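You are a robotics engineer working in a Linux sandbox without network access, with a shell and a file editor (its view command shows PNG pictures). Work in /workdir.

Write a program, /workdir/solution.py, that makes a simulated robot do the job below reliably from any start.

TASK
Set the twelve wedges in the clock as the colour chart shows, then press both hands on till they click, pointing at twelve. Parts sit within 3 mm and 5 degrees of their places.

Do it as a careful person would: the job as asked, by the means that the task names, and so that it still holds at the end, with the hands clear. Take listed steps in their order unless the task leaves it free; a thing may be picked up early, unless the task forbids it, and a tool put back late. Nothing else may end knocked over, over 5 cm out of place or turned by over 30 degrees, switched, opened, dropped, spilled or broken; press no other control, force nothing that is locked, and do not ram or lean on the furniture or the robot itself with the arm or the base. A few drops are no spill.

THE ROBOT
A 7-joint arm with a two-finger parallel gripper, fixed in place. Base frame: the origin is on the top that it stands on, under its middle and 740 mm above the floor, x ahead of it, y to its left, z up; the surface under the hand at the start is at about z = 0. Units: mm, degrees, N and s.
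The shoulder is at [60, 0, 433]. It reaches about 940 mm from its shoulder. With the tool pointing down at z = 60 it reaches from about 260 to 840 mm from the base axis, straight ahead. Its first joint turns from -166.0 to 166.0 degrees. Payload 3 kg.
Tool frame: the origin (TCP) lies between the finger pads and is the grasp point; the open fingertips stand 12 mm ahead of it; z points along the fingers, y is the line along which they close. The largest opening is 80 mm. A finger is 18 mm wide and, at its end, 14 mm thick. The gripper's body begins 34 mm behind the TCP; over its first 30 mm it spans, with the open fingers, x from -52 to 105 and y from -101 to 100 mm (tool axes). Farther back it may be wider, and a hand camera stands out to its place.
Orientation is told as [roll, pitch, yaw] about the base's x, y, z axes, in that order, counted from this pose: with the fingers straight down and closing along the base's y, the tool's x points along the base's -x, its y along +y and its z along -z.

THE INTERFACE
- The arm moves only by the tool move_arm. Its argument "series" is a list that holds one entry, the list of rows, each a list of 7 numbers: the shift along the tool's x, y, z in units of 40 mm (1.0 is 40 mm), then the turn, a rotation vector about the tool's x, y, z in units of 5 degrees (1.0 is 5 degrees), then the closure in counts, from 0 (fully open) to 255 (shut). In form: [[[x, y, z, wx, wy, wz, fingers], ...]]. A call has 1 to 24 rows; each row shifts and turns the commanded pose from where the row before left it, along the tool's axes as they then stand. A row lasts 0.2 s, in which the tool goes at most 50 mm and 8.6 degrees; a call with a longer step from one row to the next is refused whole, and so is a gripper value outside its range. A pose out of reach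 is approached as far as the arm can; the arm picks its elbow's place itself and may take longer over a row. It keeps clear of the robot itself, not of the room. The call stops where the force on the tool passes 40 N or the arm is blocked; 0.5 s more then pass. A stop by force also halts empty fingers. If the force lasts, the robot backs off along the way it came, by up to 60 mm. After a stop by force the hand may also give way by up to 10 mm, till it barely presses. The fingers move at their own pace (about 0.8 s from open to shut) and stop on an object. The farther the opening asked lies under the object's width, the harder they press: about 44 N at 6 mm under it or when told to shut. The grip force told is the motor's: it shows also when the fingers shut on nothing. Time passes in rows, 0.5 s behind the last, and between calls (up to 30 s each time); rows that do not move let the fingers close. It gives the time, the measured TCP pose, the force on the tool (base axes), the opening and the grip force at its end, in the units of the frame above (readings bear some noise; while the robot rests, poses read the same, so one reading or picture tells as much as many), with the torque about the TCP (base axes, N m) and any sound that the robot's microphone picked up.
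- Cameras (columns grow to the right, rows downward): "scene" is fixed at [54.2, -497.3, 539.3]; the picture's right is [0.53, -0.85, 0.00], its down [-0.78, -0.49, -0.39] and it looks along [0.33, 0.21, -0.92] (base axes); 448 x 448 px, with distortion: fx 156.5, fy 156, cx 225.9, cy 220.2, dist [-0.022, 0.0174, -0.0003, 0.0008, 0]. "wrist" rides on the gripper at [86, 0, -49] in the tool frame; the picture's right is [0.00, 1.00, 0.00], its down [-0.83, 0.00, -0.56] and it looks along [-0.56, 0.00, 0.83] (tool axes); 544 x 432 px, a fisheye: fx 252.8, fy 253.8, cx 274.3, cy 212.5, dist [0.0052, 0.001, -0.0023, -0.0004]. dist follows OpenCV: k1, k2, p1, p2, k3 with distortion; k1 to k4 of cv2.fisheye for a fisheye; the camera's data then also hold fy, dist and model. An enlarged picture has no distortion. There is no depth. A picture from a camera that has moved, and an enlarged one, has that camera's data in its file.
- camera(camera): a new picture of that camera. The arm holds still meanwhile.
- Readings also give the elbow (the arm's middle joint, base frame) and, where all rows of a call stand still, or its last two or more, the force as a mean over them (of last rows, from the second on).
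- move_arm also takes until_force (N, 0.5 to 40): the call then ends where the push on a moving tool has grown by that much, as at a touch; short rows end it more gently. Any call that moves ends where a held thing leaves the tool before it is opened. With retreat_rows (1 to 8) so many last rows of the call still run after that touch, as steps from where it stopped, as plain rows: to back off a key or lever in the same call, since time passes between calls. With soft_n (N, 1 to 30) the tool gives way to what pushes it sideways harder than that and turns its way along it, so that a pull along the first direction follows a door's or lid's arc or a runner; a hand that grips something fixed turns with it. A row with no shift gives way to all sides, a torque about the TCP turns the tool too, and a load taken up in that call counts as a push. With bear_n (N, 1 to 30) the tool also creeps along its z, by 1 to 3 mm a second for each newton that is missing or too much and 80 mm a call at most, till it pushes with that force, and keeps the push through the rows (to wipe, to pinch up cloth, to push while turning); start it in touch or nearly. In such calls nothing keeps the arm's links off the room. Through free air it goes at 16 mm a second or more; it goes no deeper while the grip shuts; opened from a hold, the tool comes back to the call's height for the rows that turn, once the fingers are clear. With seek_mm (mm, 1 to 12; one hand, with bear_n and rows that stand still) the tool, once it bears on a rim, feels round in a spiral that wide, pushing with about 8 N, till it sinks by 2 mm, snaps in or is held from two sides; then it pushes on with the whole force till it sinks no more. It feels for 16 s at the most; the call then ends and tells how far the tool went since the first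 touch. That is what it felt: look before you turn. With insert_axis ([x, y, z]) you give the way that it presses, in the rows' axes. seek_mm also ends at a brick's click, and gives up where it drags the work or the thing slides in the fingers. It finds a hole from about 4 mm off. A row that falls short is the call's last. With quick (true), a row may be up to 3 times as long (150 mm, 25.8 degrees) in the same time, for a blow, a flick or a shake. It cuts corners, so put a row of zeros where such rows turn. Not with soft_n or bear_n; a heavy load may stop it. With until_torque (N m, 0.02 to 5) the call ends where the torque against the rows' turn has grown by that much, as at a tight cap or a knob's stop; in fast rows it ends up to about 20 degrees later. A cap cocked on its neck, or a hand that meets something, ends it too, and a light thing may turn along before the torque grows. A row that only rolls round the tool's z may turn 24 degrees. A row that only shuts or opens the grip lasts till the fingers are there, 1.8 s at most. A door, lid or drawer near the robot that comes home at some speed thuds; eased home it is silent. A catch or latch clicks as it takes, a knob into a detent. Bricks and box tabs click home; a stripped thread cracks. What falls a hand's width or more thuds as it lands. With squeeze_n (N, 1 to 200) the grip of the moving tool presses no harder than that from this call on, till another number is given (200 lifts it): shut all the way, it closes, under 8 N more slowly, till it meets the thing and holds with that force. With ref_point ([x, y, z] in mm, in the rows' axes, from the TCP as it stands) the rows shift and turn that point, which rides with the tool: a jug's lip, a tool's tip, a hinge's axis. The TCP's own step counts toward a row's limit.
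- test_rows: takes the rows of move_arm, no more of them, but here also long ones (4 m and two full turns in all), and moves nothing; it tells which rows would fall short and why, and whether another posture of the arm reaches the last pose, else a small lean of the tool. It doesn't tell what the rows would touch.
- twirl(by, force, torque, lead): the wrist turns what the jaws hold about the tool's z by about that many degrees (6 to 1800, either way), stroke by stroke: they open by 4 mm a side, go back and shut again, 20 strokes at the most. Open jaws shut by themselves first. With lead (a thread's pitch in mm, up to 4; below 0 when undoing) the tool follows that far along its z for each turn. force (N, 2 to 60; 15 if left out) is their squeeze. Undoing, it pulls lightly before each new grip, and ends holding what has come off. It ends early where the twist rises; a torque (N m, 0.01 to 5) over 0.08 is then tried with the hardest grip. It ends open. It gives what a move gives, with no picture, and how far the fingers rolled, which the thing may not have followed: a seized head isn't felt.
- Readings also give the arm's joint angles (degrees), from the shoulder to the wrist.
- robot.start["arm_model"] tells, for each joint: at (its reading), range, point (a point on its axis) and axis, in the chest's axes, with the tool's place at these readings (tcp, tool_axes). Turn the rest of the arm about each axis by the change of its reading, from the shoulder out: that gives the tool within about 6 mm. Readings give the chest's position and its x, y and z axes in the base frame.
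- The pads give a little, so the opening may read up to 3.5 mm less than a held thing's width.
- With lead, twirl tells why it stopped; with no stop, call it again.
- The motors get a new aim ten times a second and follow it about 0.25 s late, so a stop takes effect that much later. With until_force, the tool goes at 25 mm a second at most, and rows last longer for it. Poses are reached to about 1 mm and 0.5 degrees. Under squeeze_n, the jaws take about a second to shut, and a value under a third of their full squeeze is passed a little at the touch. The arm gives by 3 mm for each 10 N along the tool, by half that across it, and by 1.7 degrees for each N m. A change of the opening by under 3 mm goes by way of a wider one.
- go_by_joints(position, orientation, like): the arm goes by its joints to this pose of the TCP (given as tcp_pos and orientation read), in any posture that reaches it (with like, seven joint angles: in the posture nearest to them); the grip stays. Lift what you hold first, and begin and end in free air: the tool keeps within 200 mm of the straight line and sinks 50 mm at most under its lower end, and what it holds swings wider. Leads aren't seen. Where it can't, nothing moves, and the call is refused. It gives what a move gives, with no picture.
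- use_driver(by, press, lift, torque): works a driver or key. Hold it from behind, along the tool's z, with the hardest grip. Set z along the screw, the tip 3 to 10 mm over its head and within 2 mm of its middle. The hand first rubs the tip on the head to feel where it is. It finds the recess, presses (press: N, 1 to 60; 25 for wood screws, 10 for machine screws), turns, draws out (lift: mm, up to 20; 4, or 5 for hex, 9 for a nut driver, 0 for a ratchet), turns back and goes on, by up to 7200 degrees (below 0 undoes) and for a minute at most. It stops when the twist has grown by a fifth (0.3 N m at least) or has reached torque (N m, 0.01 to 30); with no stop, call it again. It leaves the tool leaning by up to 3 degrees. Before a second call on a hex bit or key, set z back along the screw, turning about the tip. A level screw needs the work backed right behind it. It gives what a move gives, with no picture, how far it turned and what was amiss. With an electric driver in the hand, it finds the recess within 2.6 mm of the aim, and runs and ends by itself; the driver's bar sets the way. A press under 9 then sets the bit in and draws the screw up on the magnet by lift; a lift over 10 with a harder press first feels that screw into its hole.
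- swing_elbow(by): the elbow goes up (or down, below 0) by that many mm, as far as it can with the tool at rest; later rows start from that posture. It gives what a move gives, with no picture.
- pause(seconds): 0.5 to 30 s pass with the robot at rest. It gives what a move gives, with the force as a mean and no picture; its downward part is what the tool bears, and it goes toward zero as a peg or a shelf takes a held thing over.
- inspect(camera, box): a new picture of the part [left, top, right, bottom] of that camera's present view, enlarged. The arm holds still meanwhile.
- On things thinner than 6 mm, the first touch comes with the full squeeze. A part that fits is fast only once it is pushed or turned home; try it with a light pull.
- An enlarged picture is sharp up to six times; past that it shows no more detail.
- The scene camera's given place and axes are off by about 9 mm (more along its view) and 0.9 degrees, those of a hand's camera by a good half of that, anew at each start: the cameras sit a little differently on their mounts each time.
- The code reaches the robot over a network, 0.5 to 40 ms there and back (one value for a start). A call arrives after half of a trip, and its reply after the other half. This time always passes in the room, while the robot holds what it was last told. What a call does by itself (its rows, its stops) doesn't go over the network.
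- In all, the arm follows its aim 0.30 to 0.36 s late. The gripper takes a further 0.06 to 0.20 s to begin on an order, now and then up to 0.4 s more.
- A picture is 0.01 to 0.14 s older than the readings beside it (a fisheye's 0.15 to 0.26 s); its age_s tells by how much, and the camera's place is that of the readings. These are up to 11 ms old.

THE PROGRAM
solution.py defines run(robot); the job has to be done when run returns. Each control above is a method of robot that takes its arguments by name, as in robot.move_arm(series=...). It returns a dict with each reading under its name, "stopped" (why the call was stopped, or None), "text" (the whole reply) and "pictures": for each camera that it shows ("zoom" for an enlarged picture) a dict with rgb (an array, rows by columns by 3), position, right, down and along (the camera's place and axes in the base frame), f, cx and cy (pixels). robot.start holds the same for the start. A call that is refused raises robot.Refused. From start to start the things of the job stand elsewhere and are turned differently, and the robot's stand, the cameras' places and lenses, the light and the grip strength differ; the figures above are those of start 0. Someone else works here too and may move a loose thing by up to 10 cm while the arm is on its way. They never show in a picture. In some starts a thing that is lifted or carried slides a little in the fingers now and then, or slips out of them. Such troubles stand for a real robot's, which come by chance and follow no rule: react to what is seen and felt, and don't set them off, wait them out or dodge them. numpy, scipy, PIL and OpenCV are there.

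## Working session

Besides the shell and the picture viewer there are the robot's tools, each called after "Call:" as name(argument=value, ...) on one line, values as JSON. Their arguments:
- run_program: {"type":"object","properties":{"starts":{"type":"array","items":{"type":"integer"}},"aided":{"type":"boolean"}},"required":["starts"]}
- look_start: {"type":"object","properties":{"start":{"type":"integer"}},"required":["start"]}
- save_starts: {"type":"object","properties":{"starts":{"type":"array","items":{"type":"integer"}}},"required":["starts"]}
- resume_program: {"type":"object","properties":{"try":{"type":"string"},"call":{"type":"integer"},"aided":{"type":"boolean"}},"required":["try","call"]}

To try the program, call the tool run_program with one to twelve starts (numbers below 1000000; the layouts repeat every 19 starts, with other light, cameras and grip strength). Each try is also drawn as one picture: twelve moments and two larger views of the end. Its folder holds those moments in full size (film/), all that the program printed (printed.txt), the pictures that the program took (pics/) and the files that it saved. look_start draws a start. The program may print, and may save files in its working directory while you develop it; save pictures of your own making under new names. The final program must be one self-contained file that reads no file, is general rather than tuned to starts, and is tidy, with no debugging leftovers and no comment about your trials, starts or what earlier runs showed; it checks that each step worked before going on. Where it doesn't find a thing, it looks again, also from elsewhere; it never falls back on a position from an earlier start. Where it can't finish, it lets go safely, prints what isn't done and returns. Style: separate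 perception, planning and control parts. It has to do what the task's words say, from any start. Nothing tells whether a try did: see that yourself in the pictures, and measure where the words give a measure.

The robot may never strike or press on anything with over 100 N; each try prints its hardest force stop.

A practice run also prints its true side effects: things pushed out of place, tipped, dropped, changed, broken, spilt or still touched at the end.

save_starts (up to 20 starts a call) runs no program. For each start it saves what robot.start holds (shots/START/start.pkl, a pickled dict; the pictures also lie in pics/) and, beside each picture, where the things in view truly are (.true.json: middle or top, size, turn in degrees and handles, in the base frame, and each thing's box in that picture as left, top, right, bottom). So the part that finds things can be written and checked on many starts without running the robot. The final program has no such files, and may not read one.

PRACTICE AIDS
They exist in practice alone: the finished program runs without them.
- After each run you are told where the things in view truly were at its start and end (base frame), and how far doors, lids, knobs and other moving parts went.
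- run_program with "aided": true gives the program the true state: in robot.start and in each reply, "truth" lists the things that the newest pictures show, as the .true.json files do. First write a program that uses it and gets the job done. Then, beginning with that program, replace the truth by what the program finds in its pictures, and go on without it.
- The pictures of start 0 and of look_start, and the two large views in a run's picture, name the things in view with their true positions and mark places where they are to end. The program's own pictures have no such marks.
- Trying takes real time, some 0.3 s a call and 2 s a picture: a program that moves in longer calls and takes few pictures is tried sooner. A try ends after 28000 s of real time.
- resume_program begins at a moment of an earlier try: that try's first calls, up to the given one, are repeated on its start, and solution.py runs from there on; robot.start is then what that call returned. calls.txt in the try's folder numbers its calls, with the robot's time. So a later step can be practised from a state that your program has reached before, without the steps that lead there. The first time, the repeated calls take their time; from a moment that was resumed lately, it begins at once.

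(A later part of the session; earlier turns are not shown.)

```bash
cd /workdir && sed -n 1,420p src/20_perception.py
```

```text
# ======================================================================================
# Perception
# ======================================================================================

TABLE_COLOUR = np.array([0.82, 1.0, 0.86])
WOOD_BRIGHTNESS, CHART_TAN = 1.6, 1.4  # against the table's green in the same light
POINTS_PER_EDGE, RIM_INSET = 8, 0.25


class Camera:
    """What is learnt about the wrist camera: its true place on the mount, its lens and its colour cast."""

    def __init__(self):
        self.mount = np.eye(4)
        self.lens = np.zeros(3)  # errors of the principal point and of the focal length, in focal lengths
        self.balance = np.ones(3)


class Colours:
    """A picture's pixels sorted into table, wood and the rest. `light` is 1 for the lit table's green."""

    def __init__(self, rgb):
        rgb = cv2.GaussianBlur(np.asarray(rgb, np.float32), (0, 0), 0.8)
        self.hue, self.saturation, value = cv2.split(cv2.cvtColor(rgb + 2, cv2.COLOR_RGB2HSV))
        self.table = self.within(108, 160) & (self.saturation > 0.1) & (self.saturation < 0.31)
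        self.wood = self.within(28, 44) & (self.saturation > 0.27) & (self.saturation < 0.55)
        levels = np.r_[value[self.table], value[self.wood] / WOOD_BRIGHTNESS]
        self.exposure = np.percentile(levels, 60) if len(levels) > 500 else 128.0
        self.light = value / self.exposure
        self.table &= self.light > 0.3
        self.wood &= self.light > 0.55
        self.ground_light = (self.light * (self.table + self.wood / WOOD_BRIGHTNESS)).astype(np.float32)
        shade = self.within(44, 160) & (self.saturation > 0.12) & (self.saturation < 0.42) & (self.light < 1.15)
        self.other = ~(self.table | self.wood | shade)
        self.paper = (self.saturation < 0.16) & (self.light > 0.8) & ~self.table

    def within(self, low, high):
        return (self.hue - low) % 360 < high - low


def balance_on_table(views, camera):
    """Takes the colour cast out by the table's known green."""
    rgb = np.concatenate([view.rgb[view.open_pixels] for view in views]) + 2
    tint = np.log(rgb / rgb[:, 1:2])
    green = np.log(TABLE_COLOUR)
    for width in (0.2, 0.12, 0.08, 0.06):
        near = np.abs(tint - green).max(axis=1) < width
        near &= tint[:, 0] + tint[:, 2] < -0.2
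        green = np.median(tint[near], axis=0) if near.any() else green
    camera.balance = TABLE_COLOUR / np.exp(green)


class View:
    """One picture, with the solids that are known to stand in its way."""

    def __init__(self, picture, camera, screens=()):
        axes = np.c_[picture["right"], picture["down"], picture["along"]]
        self.told = frame(Rotation.from_matrix(axes).as_matrix(), picture["position"])
        self.camera, self.screens = camera, list(screens)
        self.rgb = np.asarray(picture["rgb"], np.float32)
        self.fisheye = np.asarray(picture["dist"], float) if picture.get("model") == "fisheye" else None
        self.told_focal = np.array([picture["f"], picture.get("fy", picture["f"])])
        self.told_centre = np.array([picture["cx"], picture["cy"]]) - (0 if self.fisheye is None else 0.5)

    @property
    def focal(self):
        return self.told_focal * (1 + self.camera.lens[2])

    @property
    def centre(self):
        return self.told_centre + self.told_focal * self.camera.lens[:2]

    @property
    def pose(self):
        return self.told @ self.camera.mount

    @property
    def eye(self):
        return self.pose[:3, 3]

    def project(self, points):
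        local = apply(inverse(self.pose), points)
        if self.fisheye is None:
            return local[..., :2] / np.maximum(local[..., 2:], 1e-3) * self.focal + self.centre
        aside = np.linalg.norm(local[..., :2], axis=-1, keepdims=True) + 1e-9
        angle = np.arctan2(aside, local[..., 2:])
        bent = angle * np.polyval(np.r_[self.fisheye[::-1], 1], np.minimum(angle, 1.3) ** 2)
        return local[..., :2] * bent / aside * self.focal + self.centre

    def rays(self, pixels):
        plane = (np.asarray(pixels, float) - self.centre) / self.focal
        if self.fisheye is not None:
            bent = np.linalg.norm(plane, axis=-1, keepdims=True) + 1e-9
            angle = bent / np.polyval(np.r_[self.fisheye[::-1], 1], bent ** 2)
            plane = plane * np.tan(np.minimum(angle, 1.5)) / bent
        return unit(at_height(plane, 1.0)) @ self.pose[:3, :3].T

    def meet_level(self, pixels, z):
        rays = self.rays(pixels)
        return self.eye + rays * (z - self.eye[2]) / np.minimum(rays[..., 2:], -0.05)

    def shows(self, points, border=3, screens=()):
        """For each point, whether it lies in the picture and behind no known solid."""
        pixels = self.project(points)
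        seen = ((pixels > border) & (pixels < np.array(self.rgb.shape[1::-1]) - 1 - border)).all(axis=1)
        if self.fisheye is not None:
            seen &= np.linalg.norm((pixels - self.centre) / self.focal, axis=1) < 1.04
        eye = self.eye
        for solid in [*self.screens, *screens]:
            if seen.any():
                seen[seen] = ~solid.hides(eye, points[seen])
        return seen

    @cached_property
    def colours(self):
        return Colours(self.rgb * self.camera.balance)

    @cached_property
    def open_pixels(self):
        """Mask of the pixels that look past the robot."""
        rows, columns = self.rgb.shape[:2]
        pixels = np.stack(np.meshgrid(np.arange(1.5, columns, 4), np.arange(1.5, rows, 4)), axis=-1)
        seen = self.shows(self.eye + 1500 * self.rays(pixels.reshape(-1, 2)), border=0).reshape(pixels.shape[:2])
        return np.pad((cv2.resize(seen.astype(np.float32), (columns, rows)) > 0.9)[1:-1, 1:-1], 1)

    def pixels_behind(self, solids):
        """Mask of the pixels that the solids cover."""
        mask = np.zeros(self.rgb.shape[:2], np.uint8)
        for solid in solids:
            corners = solid.corners
            points = np.concatenate([corners * (1 - share) + corner * share
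                                     for corner in corners[::len(corners) // 12 + 1] for share in (0, 0.25, 0.5)])
            points = points[dot(unit(points - self.eye), self.pose[:3, 2]) > 0.2]
            if len(points) > 2:
                cv2.fillConvexPoly(mask, cv2.convexHull(self.project(points).round().astype(np.int32)), 1)
        return mask > 0

    def sample(self, image, points):
        """The image's values where the points appear."""
        pixels = self.project(points).astype(np.float32)
        rows = pixels.reshape(len(pixels), -1, 2)
        values = [cv2.remap(image, rows[i:i + 30000], None, cv2.INTER_LINEAR, borderMode=cv2.BORDER_REPLICATE)
                  for i in range(0, len(rows), 30000)]
        return np.concatenate(values).reshape(pixels.shape[:-1] + image.shape[2:])


def robot_screens(tool, gap):
    """The parts of the robot that can hide things from the wrist camera."""
    hand = [PALM.grown(2), *(finger.grown(1) for finger in finger_solids(gap))]
    return [solid.placed(tool) for solid in hand] + [solid.grown(4) for solid in STAND]


# ---- Matching outlines with pictures -------------------------------------------------

@dataclass
class Trace:
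    """An outline as found in one picture: the picture's edge lies `gap` from each point along `normal`."""
    points: np.ndarray
    normal: np.ndarray
    gap: np.ndarray
    weight: np.ndarray
    contrast: np.ndarray
    pixel: np.ndarray
    is_rim: np.ndarray

    def slopes(self, pose):
        """How the gaps close as the outline shifts and turns in the axes of that pose."""
        normal = self.normal @ pose[:3, :3]
        return np.c_[normal, np.cross(apply(inverse(pose), self.points), normal)]

    @property
    def noise(self):
        return 0.1 + 0.6 * self.pixel

    @property
    def agreement(self):
        return self.contrast / (1 + (self.gap / (0.3 + self.pixel)) ** 4)


def trace_outline(view, outline, reach, screens=()):
    """Searches the picture for the edge that lies within `reach` of each visible point of the outline."""
    rays = unit(outline.points - view.eye)
    facing = -np.c_[dot(outline.first, rays), dot(outline.second, rays)]
    most, least, glossy = facing.max(axis=1), facing.min(axis=1), outline.rounding > 0
    is_rim = (most > 0) & (least <= 0.15 * glossy)
    is_crease = ~is_rim & ((least > 0.15) | (outline.shade > 0))
    normal = np.cross(outline.along, rays)
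    weight = np.minimum(2 * np.linalg.norm(normal, axis=1), 1) * (is_rim * outline.rim + is_crease * outline.crease)
    outward = unit(sum(face * (2 - face[:, 2:]) for face in (outline.first, outline.second)))
    # A glossy face seen at a slant mirrors the ground, and a lower edge lies in its own shadow.
    weight *= np.where(glossy, np.clip((most - 0.1) / 0.25, 0, 1) * (1 + 0.4 * np.minimum(outward[:, 2], 0)), 1)
    normal = unit(normal) * np.sign(dot(normal, np.where(outline.shade[:, None] > 0, outline.second, outward)))[:, None]
    points = outline.points + outline.rounding[:, None] * np.where(is_rim[:, None], normal, outward)
    keep = weight > 0.05
    keep[keep] = view.shows(points[keep], screens=screens)
    points, normal, weight = points[keep], normal[keep], weight[keep]
    if not keep.any():
        return Trace(points, normal, *[weight] * 5)

    pixel = np.linalg.norm(points - view.eye, axis=1) / view.focal[0]
    step = np.maximum(np.maximum(0.5 * pixel, 0.08), reach / 12)
    offsets = step[:, None] * np.arange(-17, 18)
    across = points[:, None] + offsets[..., None] * normal[:, None]
    aside = outline.along[keep][:, None] * np.maximum(pixel, 0.4)[:, None, None]
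    profile = view.sample(view.rgb, np.stack([across - aside, across, across + aside], axis=1)).mean(axis=1)
    slope = 5 * ndimage.gaussian_filter1d(profile, 2.0, axis=1, order=1, mode="nearest")
    strength = np.where(outline.shade[keep, None] > 0, -slope.sum(axis=2) / 3 ** 0.5, np.linalg.norm(slope, axis=2))
    is_peak = (strength >= np.roll(strength, 1, axis=1)) & (strength > np.roll(strength, -1, axis=1))
    nearness = np.exp(-0.5 * (offsets / np.maximum(reach, 2 * pixel)[:, None]) ** 2)
    merit = is_peak * np.sqrt(np.maximum(strength, 0)) * nearness
    row, best = np.arange(len(points)), merit[:, 3:-3].argmax(axis=1) + 3
    before, peak, after = (strength[row, best + i] for i in (-1, 0, 1))
    fine = np.clip(0.5 * (before - after) / np.minimum(before - 2 * peak + after, -1e-6), -0.5, 0.5)
    contrast = (merit[row, best] > 0) * peak ** 2 / (peak ** 2 + 12.0 ** 2)
    return Trace(points, normal, offsets[row, best] + fine * step, weight, contrast, pixel, is_rim[keep])


def solve_robustly(slopes, traces, reach, stiffness, strain):
    """The step that closes the traces' gaps, outliers aside, against springs that are strained already."""
    gap, noise = (np.concatenate([getattr(t, name) for t in traces]) for name in ("gap", "noise"))
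    weight = np.concatenate([t.weight * t.contrast for t in traces]) / noise ** 2
    scale = np.maximum(reach / 3, 0.7 * noise)
    step = np.zeros(len(stiffness))
    for width in (3, 2, 1, 1):
        w = weight / (1 + ((gap - slopes @ step) / (width * scale)) ** 2) ** 2
        step = np.linalg.solve(slopes.T * w @ slopes + np.diag(stiffness), slopes.T @ (w * gap) - stiffness * strain)
    return step


def springs(shifts, turns):
    """Stiffnesses for a pose that is known to so many mm and degrees along its own axes."""
    return np.r_[np.broadcast_to(shifts, 3), np.radians(np.broadcast_to(turns, 3))] ** -2.0


@dataclass
class Fit:
    """A pose, the share of the outline that the pictures confirm, and how many points were in view."""
    pose: np.ndarray
    score: float
    count: float


def fit_outline(views, outline, pose, reaches, stiffness=springs(10, 20), own=(), screens=()):
    """Moves an outline onto the edges in the pictures; `own` are solids that move with it and hide parts of it.

    Shine on a rounded edge makes a whole rim look a little inset, so that inset is solved for too.
    The points of one edge share their error, so the springs count for as many of them.
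    """
    start, stiffness = pose, POINTS_PER_EDGE * np.r_[stiffness, RIM_INSET ** -2]

    def traces_at(reach):
        placed = outline.placed(pose)
        hiding = [*screens, *(solid.placed(pose).grown(-0.6) for solid in own)]
        return [trace_outline(view, placed, reach, hiding) for view in views]

    for reach in reaches:
        traces = traces_at(reach)
        slopes = np.concatenate([np.c_[t.slopes(pose), t.is_rim] for t in traces])
        pose = pose @ nudge(solve_robustly(slopes, traces, reach, stiffness, np.r_[twist_of(inverse(start) @ pose), 0])[:6])
    traces = traces_at(0.5)
    count = sum(t.weight.sum() for t in traces)
    return Fit(pose, sum((t.weight * t.agreement).sum() for t in traces) / max(count, 1e-6), count)


def fit_part(views, shape, pose, reaches, stiffness=springs(20, 40), screens=(), axes=np.eye(3)):
    """Fits a part's outline. The springs act at its middle, along the given axes."""
    pivot = frame(axes, apply(pose, shape.middle))
    offset = inverse(pivot) @ pose
    own = [solid.placed(offset) for solid in shape.solids] if len(shape.solids) > 1 else ()
    fit = fit_outline(views, shape.outline.placed(offset), pivot, reaches, stiffness, own, screens)
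    return Fit(fit.pose @ offset, fit.score, fit.count)


# ---- The dial ------------------------------------------------------------------------

def dial_outline(fitted=()):
    """The dial's edges, with those of the parts that are fitted to it."""
    outline = DIAL_RIM if any(part.shape is not WEDGE for part in fitted) else DIAL_RIM + POST_OUTLINE
    for hour in set(HOURS) - {part.hour for part in fitted}:
        outline += POCKET_RIM.placed(hour_frame(hour))
    for part in fitted:
        outline += part.shape.outline.placed(part.on_dial, weight=0.15)
    return outline


def fit_dial(views, dial, fitted, screens, reaches=(2.5, 1.5, 1, 0.6)):
    own = [solid.placed(part.on_dial) for part in fitted for solid in part.shape.solids] + [DIAL_BODY.grown(-1.5)]
    return fit_outline(views, dial_outline(fitted), dial, reaches, springs((20, 20, 0.01), (0.001, 0.001, 10)), own, screens)


def calibrate_on_dial(views, camera, dial):
    """Finds the camera's true mount and lens, together with the dial, from views taken all round it."""
    outline = dial_outline()
    stiffness = np.r_[springs((30, 30, 0.001), (0.001, 0.001, 10)), springs(8, 1), np.array([0.003, 0.003, 0.01]) ** -2]
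    for reach in (6, 5, 4, 3, 2, 1.5, 1, 1, 0.7, 0.7):
        traces = [trace_outline(view, outline.placed(dial), reach) for view in views]
        slopes = []
        for trace, view in zip(traces, views):
            by_mount, local = trace.slopes(view.pose), apply(inverse(view.pose), trace.points)
            by_lens = np.c_[by_mount[:, :2] * local[:, 2:], dot(by_mount[:, :2], local[:, :2])]
            slopes.append(np.c_[trace.slopes(dial), -by_mount, by_lens])
        strain = np.r_[0, 0, dial[2, 3], 0, 0, 0, twist_of(camera.mount), camera.lens]
        step = solve_robustly(np.concatenate(slopes), traces, reach, stiffness, strain)
        dial, camera.mount = dial @ nudge(step[:6]), camera.mount @ nudge(step[6:12])
        camera.lens = camera.lens + step[12:]
    return fit_outline(views, outline, dial, ())


def find_dial(views, screens, around=None):
    """The dial, up to whole hours: twelve evenly spaced patches in a disc of wood. None if there is none."""
    def face_shade(view):
        light = np.where(view.colours.wood, view.colours.light, 0.01).astype(np.float32)
        size = int(30 * view.focal[0] / view.eye[2]) | 1
        shade = np.log(light / cv2.dilate(light, np.ones((size, size), np.uint8)))
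        return [np.where(view.colours.wood, np.maximum(shade, -0.5), -0.5), view.colours.wood]

    plan = PlanView(views, DIAL_FACE, face_shade, screens, around)
    shade, wood = plan.layers
    x, y = np.meshgrid(*[np.arange(-43, 44) * plan.CELL] * 2)
    radius, wave = np.hypot(x, y), np.exp(12j * np.arctan2(y, x))

    def mean_over(layer, region, factor=1.0):
        return cv2.filter2D(layer, -1, (region * factor / region.sum()).astype(np.float32))

    pockets = (radius > 75) & (radius < 111)
    shade = np.where(plan.seen, shade + 0.25, 0).astype(np.float32)
    response = -mean_over(shade, pockets, wave.real) - 1j * mean_over(shade, pockets, wave.imag)
    merit = np.abs(response) * mean_over(wood, radius < 45) * mean_over(wood, (radius > 117) & (radius < 125))
    best = np.unravel_index(merit.argmax(), merit.shape)
    if merit[best] < 0.015:
        return None
    return level_frame(*plan.points[best][:2], 0, np.degrees(np.angle(response[best])) / 12)


def turned_to_twelve(views, dial):
    """The dial's frame turned by whole hours so that its numerals read right."""
    scale, half = 3, 210
    numerals = np.zeros((2 * half, 2 * half), np.uint8)
    for hour in HOURS:
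        (width, height), _ = cv2.getTextSize(str(hour), cv2.FONT_HERSHEY_SIMPLEX, 1.55, 5)
        up, left = apply(hour_frame(hour), NUMERAL_RADIUS * scale * X)[:2]
        corner = int(half - left - width / 2), int(half - up + height / 2)
        cv2.putText(numerals, str(hour), corner, cv2.FONT_HERSHEY_SIMPLEX, 1.55, 255, 5)
    left, up = np.meshgrid(*[(half - np.arange(2 * half)) / scale] * 2)
    ring = np.abs(np.hypot(left, up) - NUMERAL_RADIUS) < 11
    wanted = cv2.GaussianBlur(numerals.astype(np.float32), (0, 0), scale)[ring]
    face = at_height(np.c_[up[ring], left[ring]], DIAL_FACE)
    matches = np.zeros(12)
    for view in views:
        grey = view.rgb[..., 0] + 2
        size = int(5 * view.focal[0] / (view.eye[2] - DIAL_FACE)) | 1
        ink = 1 - grey / cv2.morphologyEx(grey, cv2.MORPH_CLOSE, np.ones((size, size), np.uint8))
        ink = cv2.GaussianBlur(ink * view.open_pixels, (0, 0), size / 5)
        matches += [view.sample(ink, apply(dial @ hour_frame(hour), face)) @ (wanted - wanted.mean()) for hour in HOURS]
    return dial @ hour_frame(HOURS[matches.argmax()])


# ---- The table and what stands on it -------------------------------------------------

class PlanView:
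    """Layers made from several pictures, laid on one level and averaged."""
    CELL = 3.0

    def __init__(self, views, z, layers_of, screens=(), around=None):
        low, high = ((-450, -1150), (1150, 1150)) if around is None else (around[:2] - 330, around[:2] + 330)
        self.points = at_height(np.stack(np.meshgrid(*map(np.arange, low, high, [self.CELL] * 2)), axis=-1), z)
        total, weights = 0.0, 1e-6
        for view in views:
            clear = view.open_pixels & ~view.pixels_behind(screens)
            values = view.sample(np.dstack([clear, *layers_of(view)]).astype(np.float32), self.points)
            weight = (values[..., 0] > 0.99) * (500 / np.linalg.norm(self.points - view.eye, axis=-1)) ** 4
            total, weights = total + weight[..., None] * values[..., 1:], weights + weight
        self.layers = list(np.moveaxis(total / weights[..., None], -1, 0).astype(np.float32))
        self.seen = weights > 1e-3

    def opened(self, mask, width):
        disc = cv2.getStructuringElement(cv2.MORPH_ELLIPSE, (int(width / self.CELL) | 1,) * 2)
        return cv2.morphologyEx(mask.astype(np.uint8), cv2.MORPH_OPEN, disc) > 0

    def patches(self, mask, least_area):
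        """The convex outlines of the mask's patches, the largest first."""
        count, labels, stats, _ = cv2.connectedComponentsWithStats(mask.astype(np.uint8))
        areas = stats[:, cv2.CC_STAT_AREA] * self.CELL ** 2
        return [cv2.convexHull(self.points[labels == i][:, :2].astype(np.float32))[:, 0]
                for i in sorted(range(1, count), key=lambda i: -areas[i]) if areas[i] > least_area]

    def inside(self, polygon, by):
        solid = Solid.prism(polygon, -1000, 1000)
        return solid.distance(self.points.reshape(-1, 3)).reshape(self.seen.shape) < -by


def find_table(views):
    """The outline of the table's top, or None."""
    plan = PlanView(views, 0, lambda view: [view.colours.table])
    patches = plan.patches(plan.opened(plan.layers[0] > 0.5, 12), 60000)
    return cv2.approxPolyDP(np.concatenate([cv2.convexHull(np.concatenate(patches))]), 10, True)[:, 0] if patches else None


def chart_likeness(views, poses):
    """How well the pictures show a tan dial with coloured patches on white card at each pose."""
    tan = apply(CHART_DIAL, at_height(np.r_[circle(42, 5), circle(98)[1::2]], 0))
    patches = apply(CHART_DIAL, at_height(circle(92, 12), 0))
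    paper = apply(CHART_FACE, at_height([(x, y) for x in (-195, 55, 198) for y in (-138, 100)]
                                        + [(68, -20), (198, -20), (-150, -138), (10, -138), (-70, 112)], 0))
    ahead = at_height([(x, -115) for x in np.linspace(-190, 190, 5)], 4)
    groups = np.repeat(np.arange(4), [len(tan), len(patches), len(paper), len(ahead)])
    points = np.einsum("pij,nj->pni", poses[:, :3, :3], np.r_[tan, patches, paper, ahead]) + poses[:, None, :3, 3]
    normals = poses[:, :3, :3] @ CHART_FACE[:3, 2]
    total = np.zeros(len(poses))
    for view in views:
        colours = view.colours
        wanted = np.dstack([colours.wood, colours.other & ~colours.paper, colours.paper, colours.table | colours.wood])
        votes = view.sample(((wanted - 0.6) * view.open_pixels[..., None]).astype(np.float32), points)
        faces_us = dot(normals, unit(view.eye - points[:, 0])) > 0.25
        total += faces_us * votes[:, np.arange(len(groups)), groups].mean(axis=1)
    return total


def find_chart(views, table):
```

```bash
cd /workdir && sed -n 420,740p src/20_perception.py
```

```text
def find_chart(views, table):
    """The chart's pose, or None."""
    plan = PlanView(views, CHART_DIAL[2, 3], lambda view: [view.colours.wood])
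    likely = (cv2.blur(plan.layers[0], (15, 15)) > 0.45) & plan.inside(table, 30)
    spots = plan.points[::6, ::6][likely[::6, ::6]]
    middle = frame(origin=CHART_DIAL[:3, 3] * [1, 1, 0])
    poses = np.array([level_frame(x, y, 0, np.degrees(np.arctan2(y, x)) - 90 + yaw) @ inverse(middle)
                      for x, y, _ in spots for yaw in range(-75, 76, 15)]).reshape(-1, 4, 4)
    if not len(poses):
        return None
    steps = np.array([middle @ level_frame(x, y, 0, yaw) @ inverse(middle)
                      for x, y, yaw in itertools.product((-4, 0, 4), (-4, 0, 4), (-3, 0, 3))])
    fits = []
    for pose in poses[np.argsort(-chart_likeness(views, poses))[:5]]:
        for _ in range(6):
            pose = pose @ steps[chart_likeness(views, pose @ steps).argmax()]
        fits.append(fit_chart(views, pose))
    best = max(fits, key=lambda fit: fit.score * min(fit.count, 200))
    return best.pose if best.score > 0.35 and best.count > 100 else None


def fit_chart(views, pose):
    views = [view for view in views if apply(inverse(pose @ CHART_FACE), view.eye)[2] > 80]
    if not views:
        return Fit(pose, 0.0, 0.0)
    return fit_outline(views, CHART_OUTLINE, pose, (8, 6, 4, 3, 2), springs((50, 50, 0.01), (0.001, 0.001, 25)))


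def read_chart(views, chart):
    """The colour of each hour's patch on the chart, against the tan beside it; None if one is not in view."""
    colours = []
    for hour in HOURS:
        place = chart @ CHART_DIAL @ hour_frame(hour)
        patch = apply(place, at_height(circle(6, 6) + (92, 0), 0))
        beside = apply(place, at_height([(x, side * 0.268 * x) for x in (90, 100, 110) for side in (-1, 1)], 0))
        showing = [view for view in views if view.shows(np.r_[patch, beside]).all()
                   and dot(place[:3, 2], unit(view.eye - patch[0])) > 0.3]
        if not showing:
            return None
        view = max(showing, key=lambda view: view.focal[0] / np.linalg.norm(view.eye - patch[0]))
        rgb = view.rgb * view.camera.balance
        colours.append(np.median(view.sample(rgb, patch), axis=0) * CHART_TAN / view.sample(rgb, beside).mean())
    return np.array(colours)


def find_boards(views, table, screens):
    plan = PlanView(views, BOARD_HEIGHT, lambda view: [view.colours.wood], screens)
    wood = plan.opened((plan.layers[0] > 0.5) & plan.inside(table, 10), 9)
    boxes = [cv2.minAreaRect(patch) for patch in plan.patches(wood, 12000)]
    return [Solid.prism(cv2.boxPoints((middle, np.add(size, 5), angle)), -10, BOARD_HEIGHT)
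            for middle, size, angle in boxes]


def find_clutter_and_spots(views, table, screens):
    """The solids of the large things that are no part of the job, and the spots where small things lie."""
    def stands_out(view):
        light = view.colours.light.astype(np.float32)
        dark = light < 0.55 * cv2.morphologyEx(light, cv2.MORPH_CLOSE, np.ones((11, 11), np.uint8))
        return [view.colours.other | dark]

    plan = PlanView(views, 14, stands_out, screens)
    odd = plan.layers[0] * plan.inside(table, 40)
    large = plan.opened(odd > 0.5, 60)
    clutter = []
    for patch in plan.patches(large, 5000):
        patch = cv2.approxPolyDP(patch, 3, True)[:, 0]
        crown = patch.mean(axis=0) + 0.75 * (patch - patch.mean(axis=0))
        clutter.append(Solid(np.r_[at_height(patch, 0), at_height(patch, 25), at_height(crown, CLUTTER_HEIGHT)]))
    odd = cv2.GaussianBlur(odd * ~ndimage.binary_dilation(large, iterations=3), (0, 0), 6 / plan.CELL)
    peaks = (odd == ndimage.maximum_filter(odd, 13)) & (odd > 0.3) & (np.linalg.norm(plan.points, axis=-1) < 980)
    return clutter, list(plan.points[peaks][np.argsort(-odd[peaks])])


# ---- Wedges and hands ----------------------------------------------------------------

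HUE_BANDS = ((-12, 11), (11, 31), (31, 62), (80, 135), (160, 205), (205, 250), (250, 305), (305, 348))


@dataclass
class Blob:
    """A patch of a picture that may be a part: its middle ray, its area (mm2) and the planes that touch it."""
    view: View
    ray: np.ndarray
    area: float
    light: float
    normals: np.ndarray


@dataclass(eq=False)
class Part:
    shape: Shape
    pose: np.ndarray
    score: float = 1.0
    colours: list = field(default_factory=list)
    hour: int = 0
    on_dial: np.ndarray = None

    @property
    def middle(self):
        return apply(self.pose, self.shape.middle)

    @property
    def solids(self):
        return [solid.placed(self.pose) for solid in self.shape.solids]

    @property
    def name(self):
        return f"wedge {self.hour}" if self.shape is WEDGE else self.shape.name


def find_blobs(view, screens):
    """Patches that are neither table nor wood, taken whole and also split by colour."""
    colours = view.colours
    free = view.open_pixels & ~view.pixels_behind(screens)
    fringe = ndimage.binary_dilation(~free, iterations=2)
    vivid = colours.saturation > 0.2
    kinds = [free, colours.light < 0.5, ~vivid & (colours.light < 1.1), ~vivid & (colours.light > 0.8)]
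    kinds += [vivid & colours.within(*band) for band in HUE_BANDS]
    pixel = np.linalg.norm(view.meet_level(np.array(view.rgb.shape[1::-1]) / 2, 20) - view.eye) / view.focal[0]
    disc = cv2.getStructuringElement(cv2.MORPH_ELLIPSE, (max(3, int(2.2 / pixel) | 1),) * 2)
    headings, blobs, taken = circle(1, 16), [], []
    for kind in kinds:
        mask = cv2.morphologyEx((colours.other & free & kind).astype(np.uint8), cv2.MORPH_CLOSE, np.ones((2, 2)))
        count, labels, stats, middles = cv2.connectedComponentsWithStats(cv2.morphologyEx(mask, cv2.MORPH_OPEN, disc))
        for i in range(1, count):
            size = np.linalg.norm(view.meet_level(middles[i], 20) - view.eye) / view.focal[0]
            area = stats[i, cv2.CC_STAT_AREA] * size ** 2
            if not 120 < area < 2600 or any(np.abs(stats[i, :4] - box).max() * size < 2 for box in taken):
                continue
            patch = labels == i
            if (patch & fringe).sum() * size > 40:
                continue
            taken.append(stats[i, :4])
            hull = cv2.convexHull(np.argwhere(patch)[:, ::-1].astype(np.int32))[:, 0]
            touch = hull[(headings @ hull.T).argmax(axis=1)]
            normals = unit(np.cross(view.rays(touch + headings[:, ::-1] * [-1, 1]), view.rays(touch)))
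            middle = view.rays((hull.max(axis=0) + hull.min(axis=0)) / 2)
            normals *= -np.sign(normals @ middle)[:, None]
            blobs.append(Blob(view, middle, area, float(np.median(colours.light[patch])), normals))
    return blobs


def crossing(a, b):
    """The point where two blobs' rays pass each other, and by how much they miss."""
    lengths = np.linalg.lstsq(np.c_[a.ray, -b.ray], b.view.eye - a.view.eye, rcond=None)[0]
    on_a, on_b = a.view.eye + lengths[0] * a.ray, b.view.eye + lengths[1] * b.ray
    return (on_a + on_b) / 2, np.linalg.norm(on_a - on_b)


@lru_cache(maxsize=None)
def attitudes():
    """Rotations spread over all ways to lie."""
    heights = np.linspace(1, -1, 200)
    leans = Rotation.from_euler("yz", np.c_[np.arccos(heights), 2.39996 * np.arange(200)]).as_matrix()
    return np.array([lean @ turn(Z, spin) for lean in leans for spin in range(0, 360, 15)])


def likely_poses(shape, blobs, count):
    """Distinct poses in which the shape best fills the planes that touch the blobs."""
    normals = np.concatenate([blob.normals for blob in blobs])
    limits = np.concatenate([blob.normals @ blob.view.eye for blob in blobs])
    rotations = attitudes()
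    room = limits - ((normals @ rotations).reshape(-1, 3) @ shape.corners.T).max(axis=1).reshape(len(rotations), -1)
    origins = room @ np.linalg.pinv(normals).T
    misfit = np.sqrt(np.abs(room - origins @ normals.T) + 0.3).mean(axis=1)
    upright = rotations[:, 2, 2] > 0.999
    poses = []
    for turn_index in range(count):
        best = (misfit + (100 * ~upright if turn_index < 2 else 0)).argmin()
        poses.append(frame(rotations[best], origins[best]))
        for symmetry in shape.symmetries:
            likeness = np.einsum("nij,ij->n", rotations, rotations[best] @ symmetry[:3, :3])
            misfit[(likeness > 1 + 2 * np.cos(np.radians(25))) & (upright | (turn_index >= 2))] = np.inf
    return poses


def upright_form(shape, pose):
    return max((pose @ symmetry for symmetry in shape.symmetries), key=lambda form: form[2, 2])


def levelled(shape, pose):
    """The pose turned so that the part's lowest face is level, and the angle that this takes."""
    normals = (shape.solids[0].planes[:, :3] if shape is WEDGE else np.array([Z, -Z])) @ pose[:3, :3].T
    normal, middle = normals[normals[:, 2].argmin()], apply(pose, shape.middle)
    tilt = angle_between(normal, -Z)
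    return frame(turn(unit(np.cross(normal, -Z)), tilt), middle) @ shifted(pose, -middle), tilt


def height_off_support(shape, pose, dial):
    """How far the part's lowest point is above the nearest height at which it could rest there."""
    levels = [0, BOARD_HEIGHT]
    if np.linalg.norm(pose[:2, 3] - dial[:2, 3]) < DIAL_RADIUS + 15:
        levels += [POCKET_FLOOR, DIAL_FACE] + ([] if shape is WEDGE else [NUT_TOP, SLEEVE_TOP])
    return min(apply(pose, shape.corners)[:, 2].min() - np.array(levels), key=abs)


def fit_resting(views, shape, pose, dial, screens, play=10.0):
    """Refits a part that lies about, give or take `play`: flat on its support if the pictures allow that."""
    reaches = (2, 1.2, 0.7)
    free = fit_part(views, shape, pose, reaches, springs(play, 2 * play), screens)
    flat, tilt = levelled(shape, free.pose)
    height = height_off_support(shape, flat, dial)
    if tilt < 8 and abs(height) < 3:
        fit = fit_part(views, shape, shifted(flat, -height * Z), reaches, springs((5, 5, 0.01), (0.01, 0.01, 10)), screens)
        if fit.score > free.score - (0.15 if tilt < 3 else 0.06):
            return fit
    return free


def plausibility(shape, fit, dial):
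    """The fit's score, less a penalty where the part would float, sink into the table or lie in an unusual way."""
    afloat = max(abs(height_off_support(shape, fit.pose, dial)) - 2, 0)
    return fit.score - min(0.04 * afloat, 0.2) - 0.03 * (upright_form(shape, fit.pose)[2, 2] < 0.7)


def match_part(views, blobs, dial, screens):
    """The part that best explains blobs seen from different places, or None."""
    def best_first(fits):
        return sorted(fits, key=lambda found: -plausibility(*found, dial))

    shapes = [WEDGE] if max(blob.area for blob in blobs) > 450 else []
    if max(blob.area for blob in blobs) < 900 and min(blob.light for blob in blobs) < 0.7:
        shapes += [HOUR_HAND, MINUTE_HAND]
    fits = best_first((shape, fit_part(views, shape, pose, (3, 2, 1.2), screens=screens))
                      for shape in shapes for pose in likely_poses(shape, blobs, 7))
    fits = best_first((shape, fit_resting(views, shape, fit.pose, dial, screens)) for shape, fit in fits[:3])
    if not fits or fits[0][1].count < 25 or plausibility(*fits[0], dial) < 0.65:
        return None
    shape, fit = fits[0]
    part = Part(shape, upright_form(shape, fit.pose), plausibility(shape, fit, dial))
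    part.colours = face_colours(views, part, screens)
    return part


def find_parts(views, dial, screens, known):
    """The wedges and hands, other than the known ones, that at least two of the pictures show."""
    blobs = [find_blobs(view, screens) for view in views]
    pairs = [(*crossing(a, b), a, b) for first, second in itertools.combinations(blobs, 2)
             for a in first for b in second if 0.4 < a.area / b.area < 2.5]
    pairs = [pair for pair in pairs if pair[1] < 7 and -2 < pair[0][2] < 75]
    found, tried = [], []
    for point, _, a, b in sorted(pairs, key=lambda pair: pair[1] - min(pair[2].area, pair[3].area) / 300):
        settled = [*known, *(part for part in found if part.score > 0.8)]
        if (any(solid.distance(point[None])[0] < 6 for part in settled for solid in part.solids)
                or sum(np.linalg.norm(point - other) < 15 for other in tried) >= 4):
            continue
        tried.append(point)
        part = match_part(views, (a, b), dial, [*screens, *(solid for other in settled for solid in other.solids)])
        if part and not any(overlap(part, other) for other in known):
            rivals = [other for other in found if overlap(part, other)]
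            if all(part.score > rival.score for rival in rivals):
                found = [other for other in found if other not in rivals] + [part]
    return found


def overlap(a, b):
    return any(solid.distance(np.r_[[one.middle], apply(one.pose, (one.shape.corners + one.shape.middle) / 2)]).min() < 0
               for one, other in ((a, b), (b, a)) for solid in other.solids)


def face_colours(views, part, screens=()):
    """The colour of the part's uppermost face in each picture that shows it, against the light round about."""
    body = part.solids[0]
    top = body.planes[body.planes[:, 2].argmax()]
    middle = part.middle - top[:3] * (top[:3] @ part.middle + top[3])
    points = (body.corners[np.argsort(-body.corners @ top[:3])[:4]] + middle) / 2
    points = np.r_[points, (points + middle) / 2]
    around = part.middle + at_height(np.r_[circle(38), circle(50)], -WEDGE_HEIGHT / 2)
    colours = []
    for view in views:
        seen = view.shows(points, screens=screens)
        if seen.sum() > 3 and top[:3] @ unit(view.eye - middle) > 0.2:
            levels = view.sample(view.colours.ground_light, around)
            level = np.percentile(levels[levels > 0.3], 70) if (levels > 0.3).sum() > 8 else 1.0
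            rgb = np.median(view.sample(view.rgb, points[seen]), axis=0)
            colours.append(rgb * view.camera.balance / (view.colours.exposure * level))
    return colours


def colour_gap(colours, wanted):
    """How unlike a wedge looks to a wanted colour. Glare pales a face, so its deepest tint counts."""
    if not len(colours):
        return 1.0
    seen, wanted = np.log(np.array(colours) + 0.2), np.log(wanted + 0.2)
    tints, wanted_tint = seen - seen.mean(axis=1, keepdims=True), wanted - wanted.mean()
    tint = tints[np.linalg.norm(tints, axis=1).argmax()]
    depth = np.clip(tint @ wanted_tint / (wanted_tint @ wanted_tint + 1e-9), 0.45, 1.25)
    tint_gap = np.linalg.norm(tint - depth * wanted_tint) + 0.3 * abs(1 - depth) * np.linalg.norm(wanted_tint)
    return float(tint_gap ** 2 + 0.4 * (np.median(seen.max(axis=1)) - wanted.max()) ** 2)


def match_colours(wedges, wanted):
    """Pairs wedges with wanted colours, each used once, as (wedge index, colour index). Doubtful wedges come last."""
    costs = np.array([[colour_gap(wedge.colours, colour) - 0.5 * wedge.score for colour in wanted] for wedge in wedges])
    return list(zip(*linear_sum_assignment(costs))) if costs.size else []


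def fit_held(view, shape, tool, in_hand, skew):
    """Where a part sits in the fingers, which hold it square to within `skew` degrees.

    One picture tells little of depth, so a slide along the fingers is tried before one across them.
    """
    def fit_from(x, z, tilt, across, swing, skew):
        start = tool @ frame(turn(Y, tilt), (x, 0, z)) @ in_hand
        stiffness = springs((across, 0.3, 6), (skew, swing, skew))
        return fit_part([view], shape, start, (3, 2, 1.2, 0.8, 0.5), stiffness, axes=tool[:3, :3])

    best = fit_from(0, 0, 0, 0.25, 0.7, skew)
    slid = [(0, z, 0, 0.25, 0.7, skew) for z in (-3, 4, 8, 12)]
    turned = [(x, z, tilt, 6, 15, 3 * skew) for x in (-6, 0, 6) for z in (0, 5, 10) for tilt in (0, -12, 12, -25, 25)]
    for starts in (slid, turned):
        if best.score < 0.84:
            other = max((fit_from(*start) for start in starts), key=lambda fit: fit.score)
            best = other if other.score > best.score + 0.04 else best
    return Fit(inverse(tool) @ best.pose, best.score, best.count)
```

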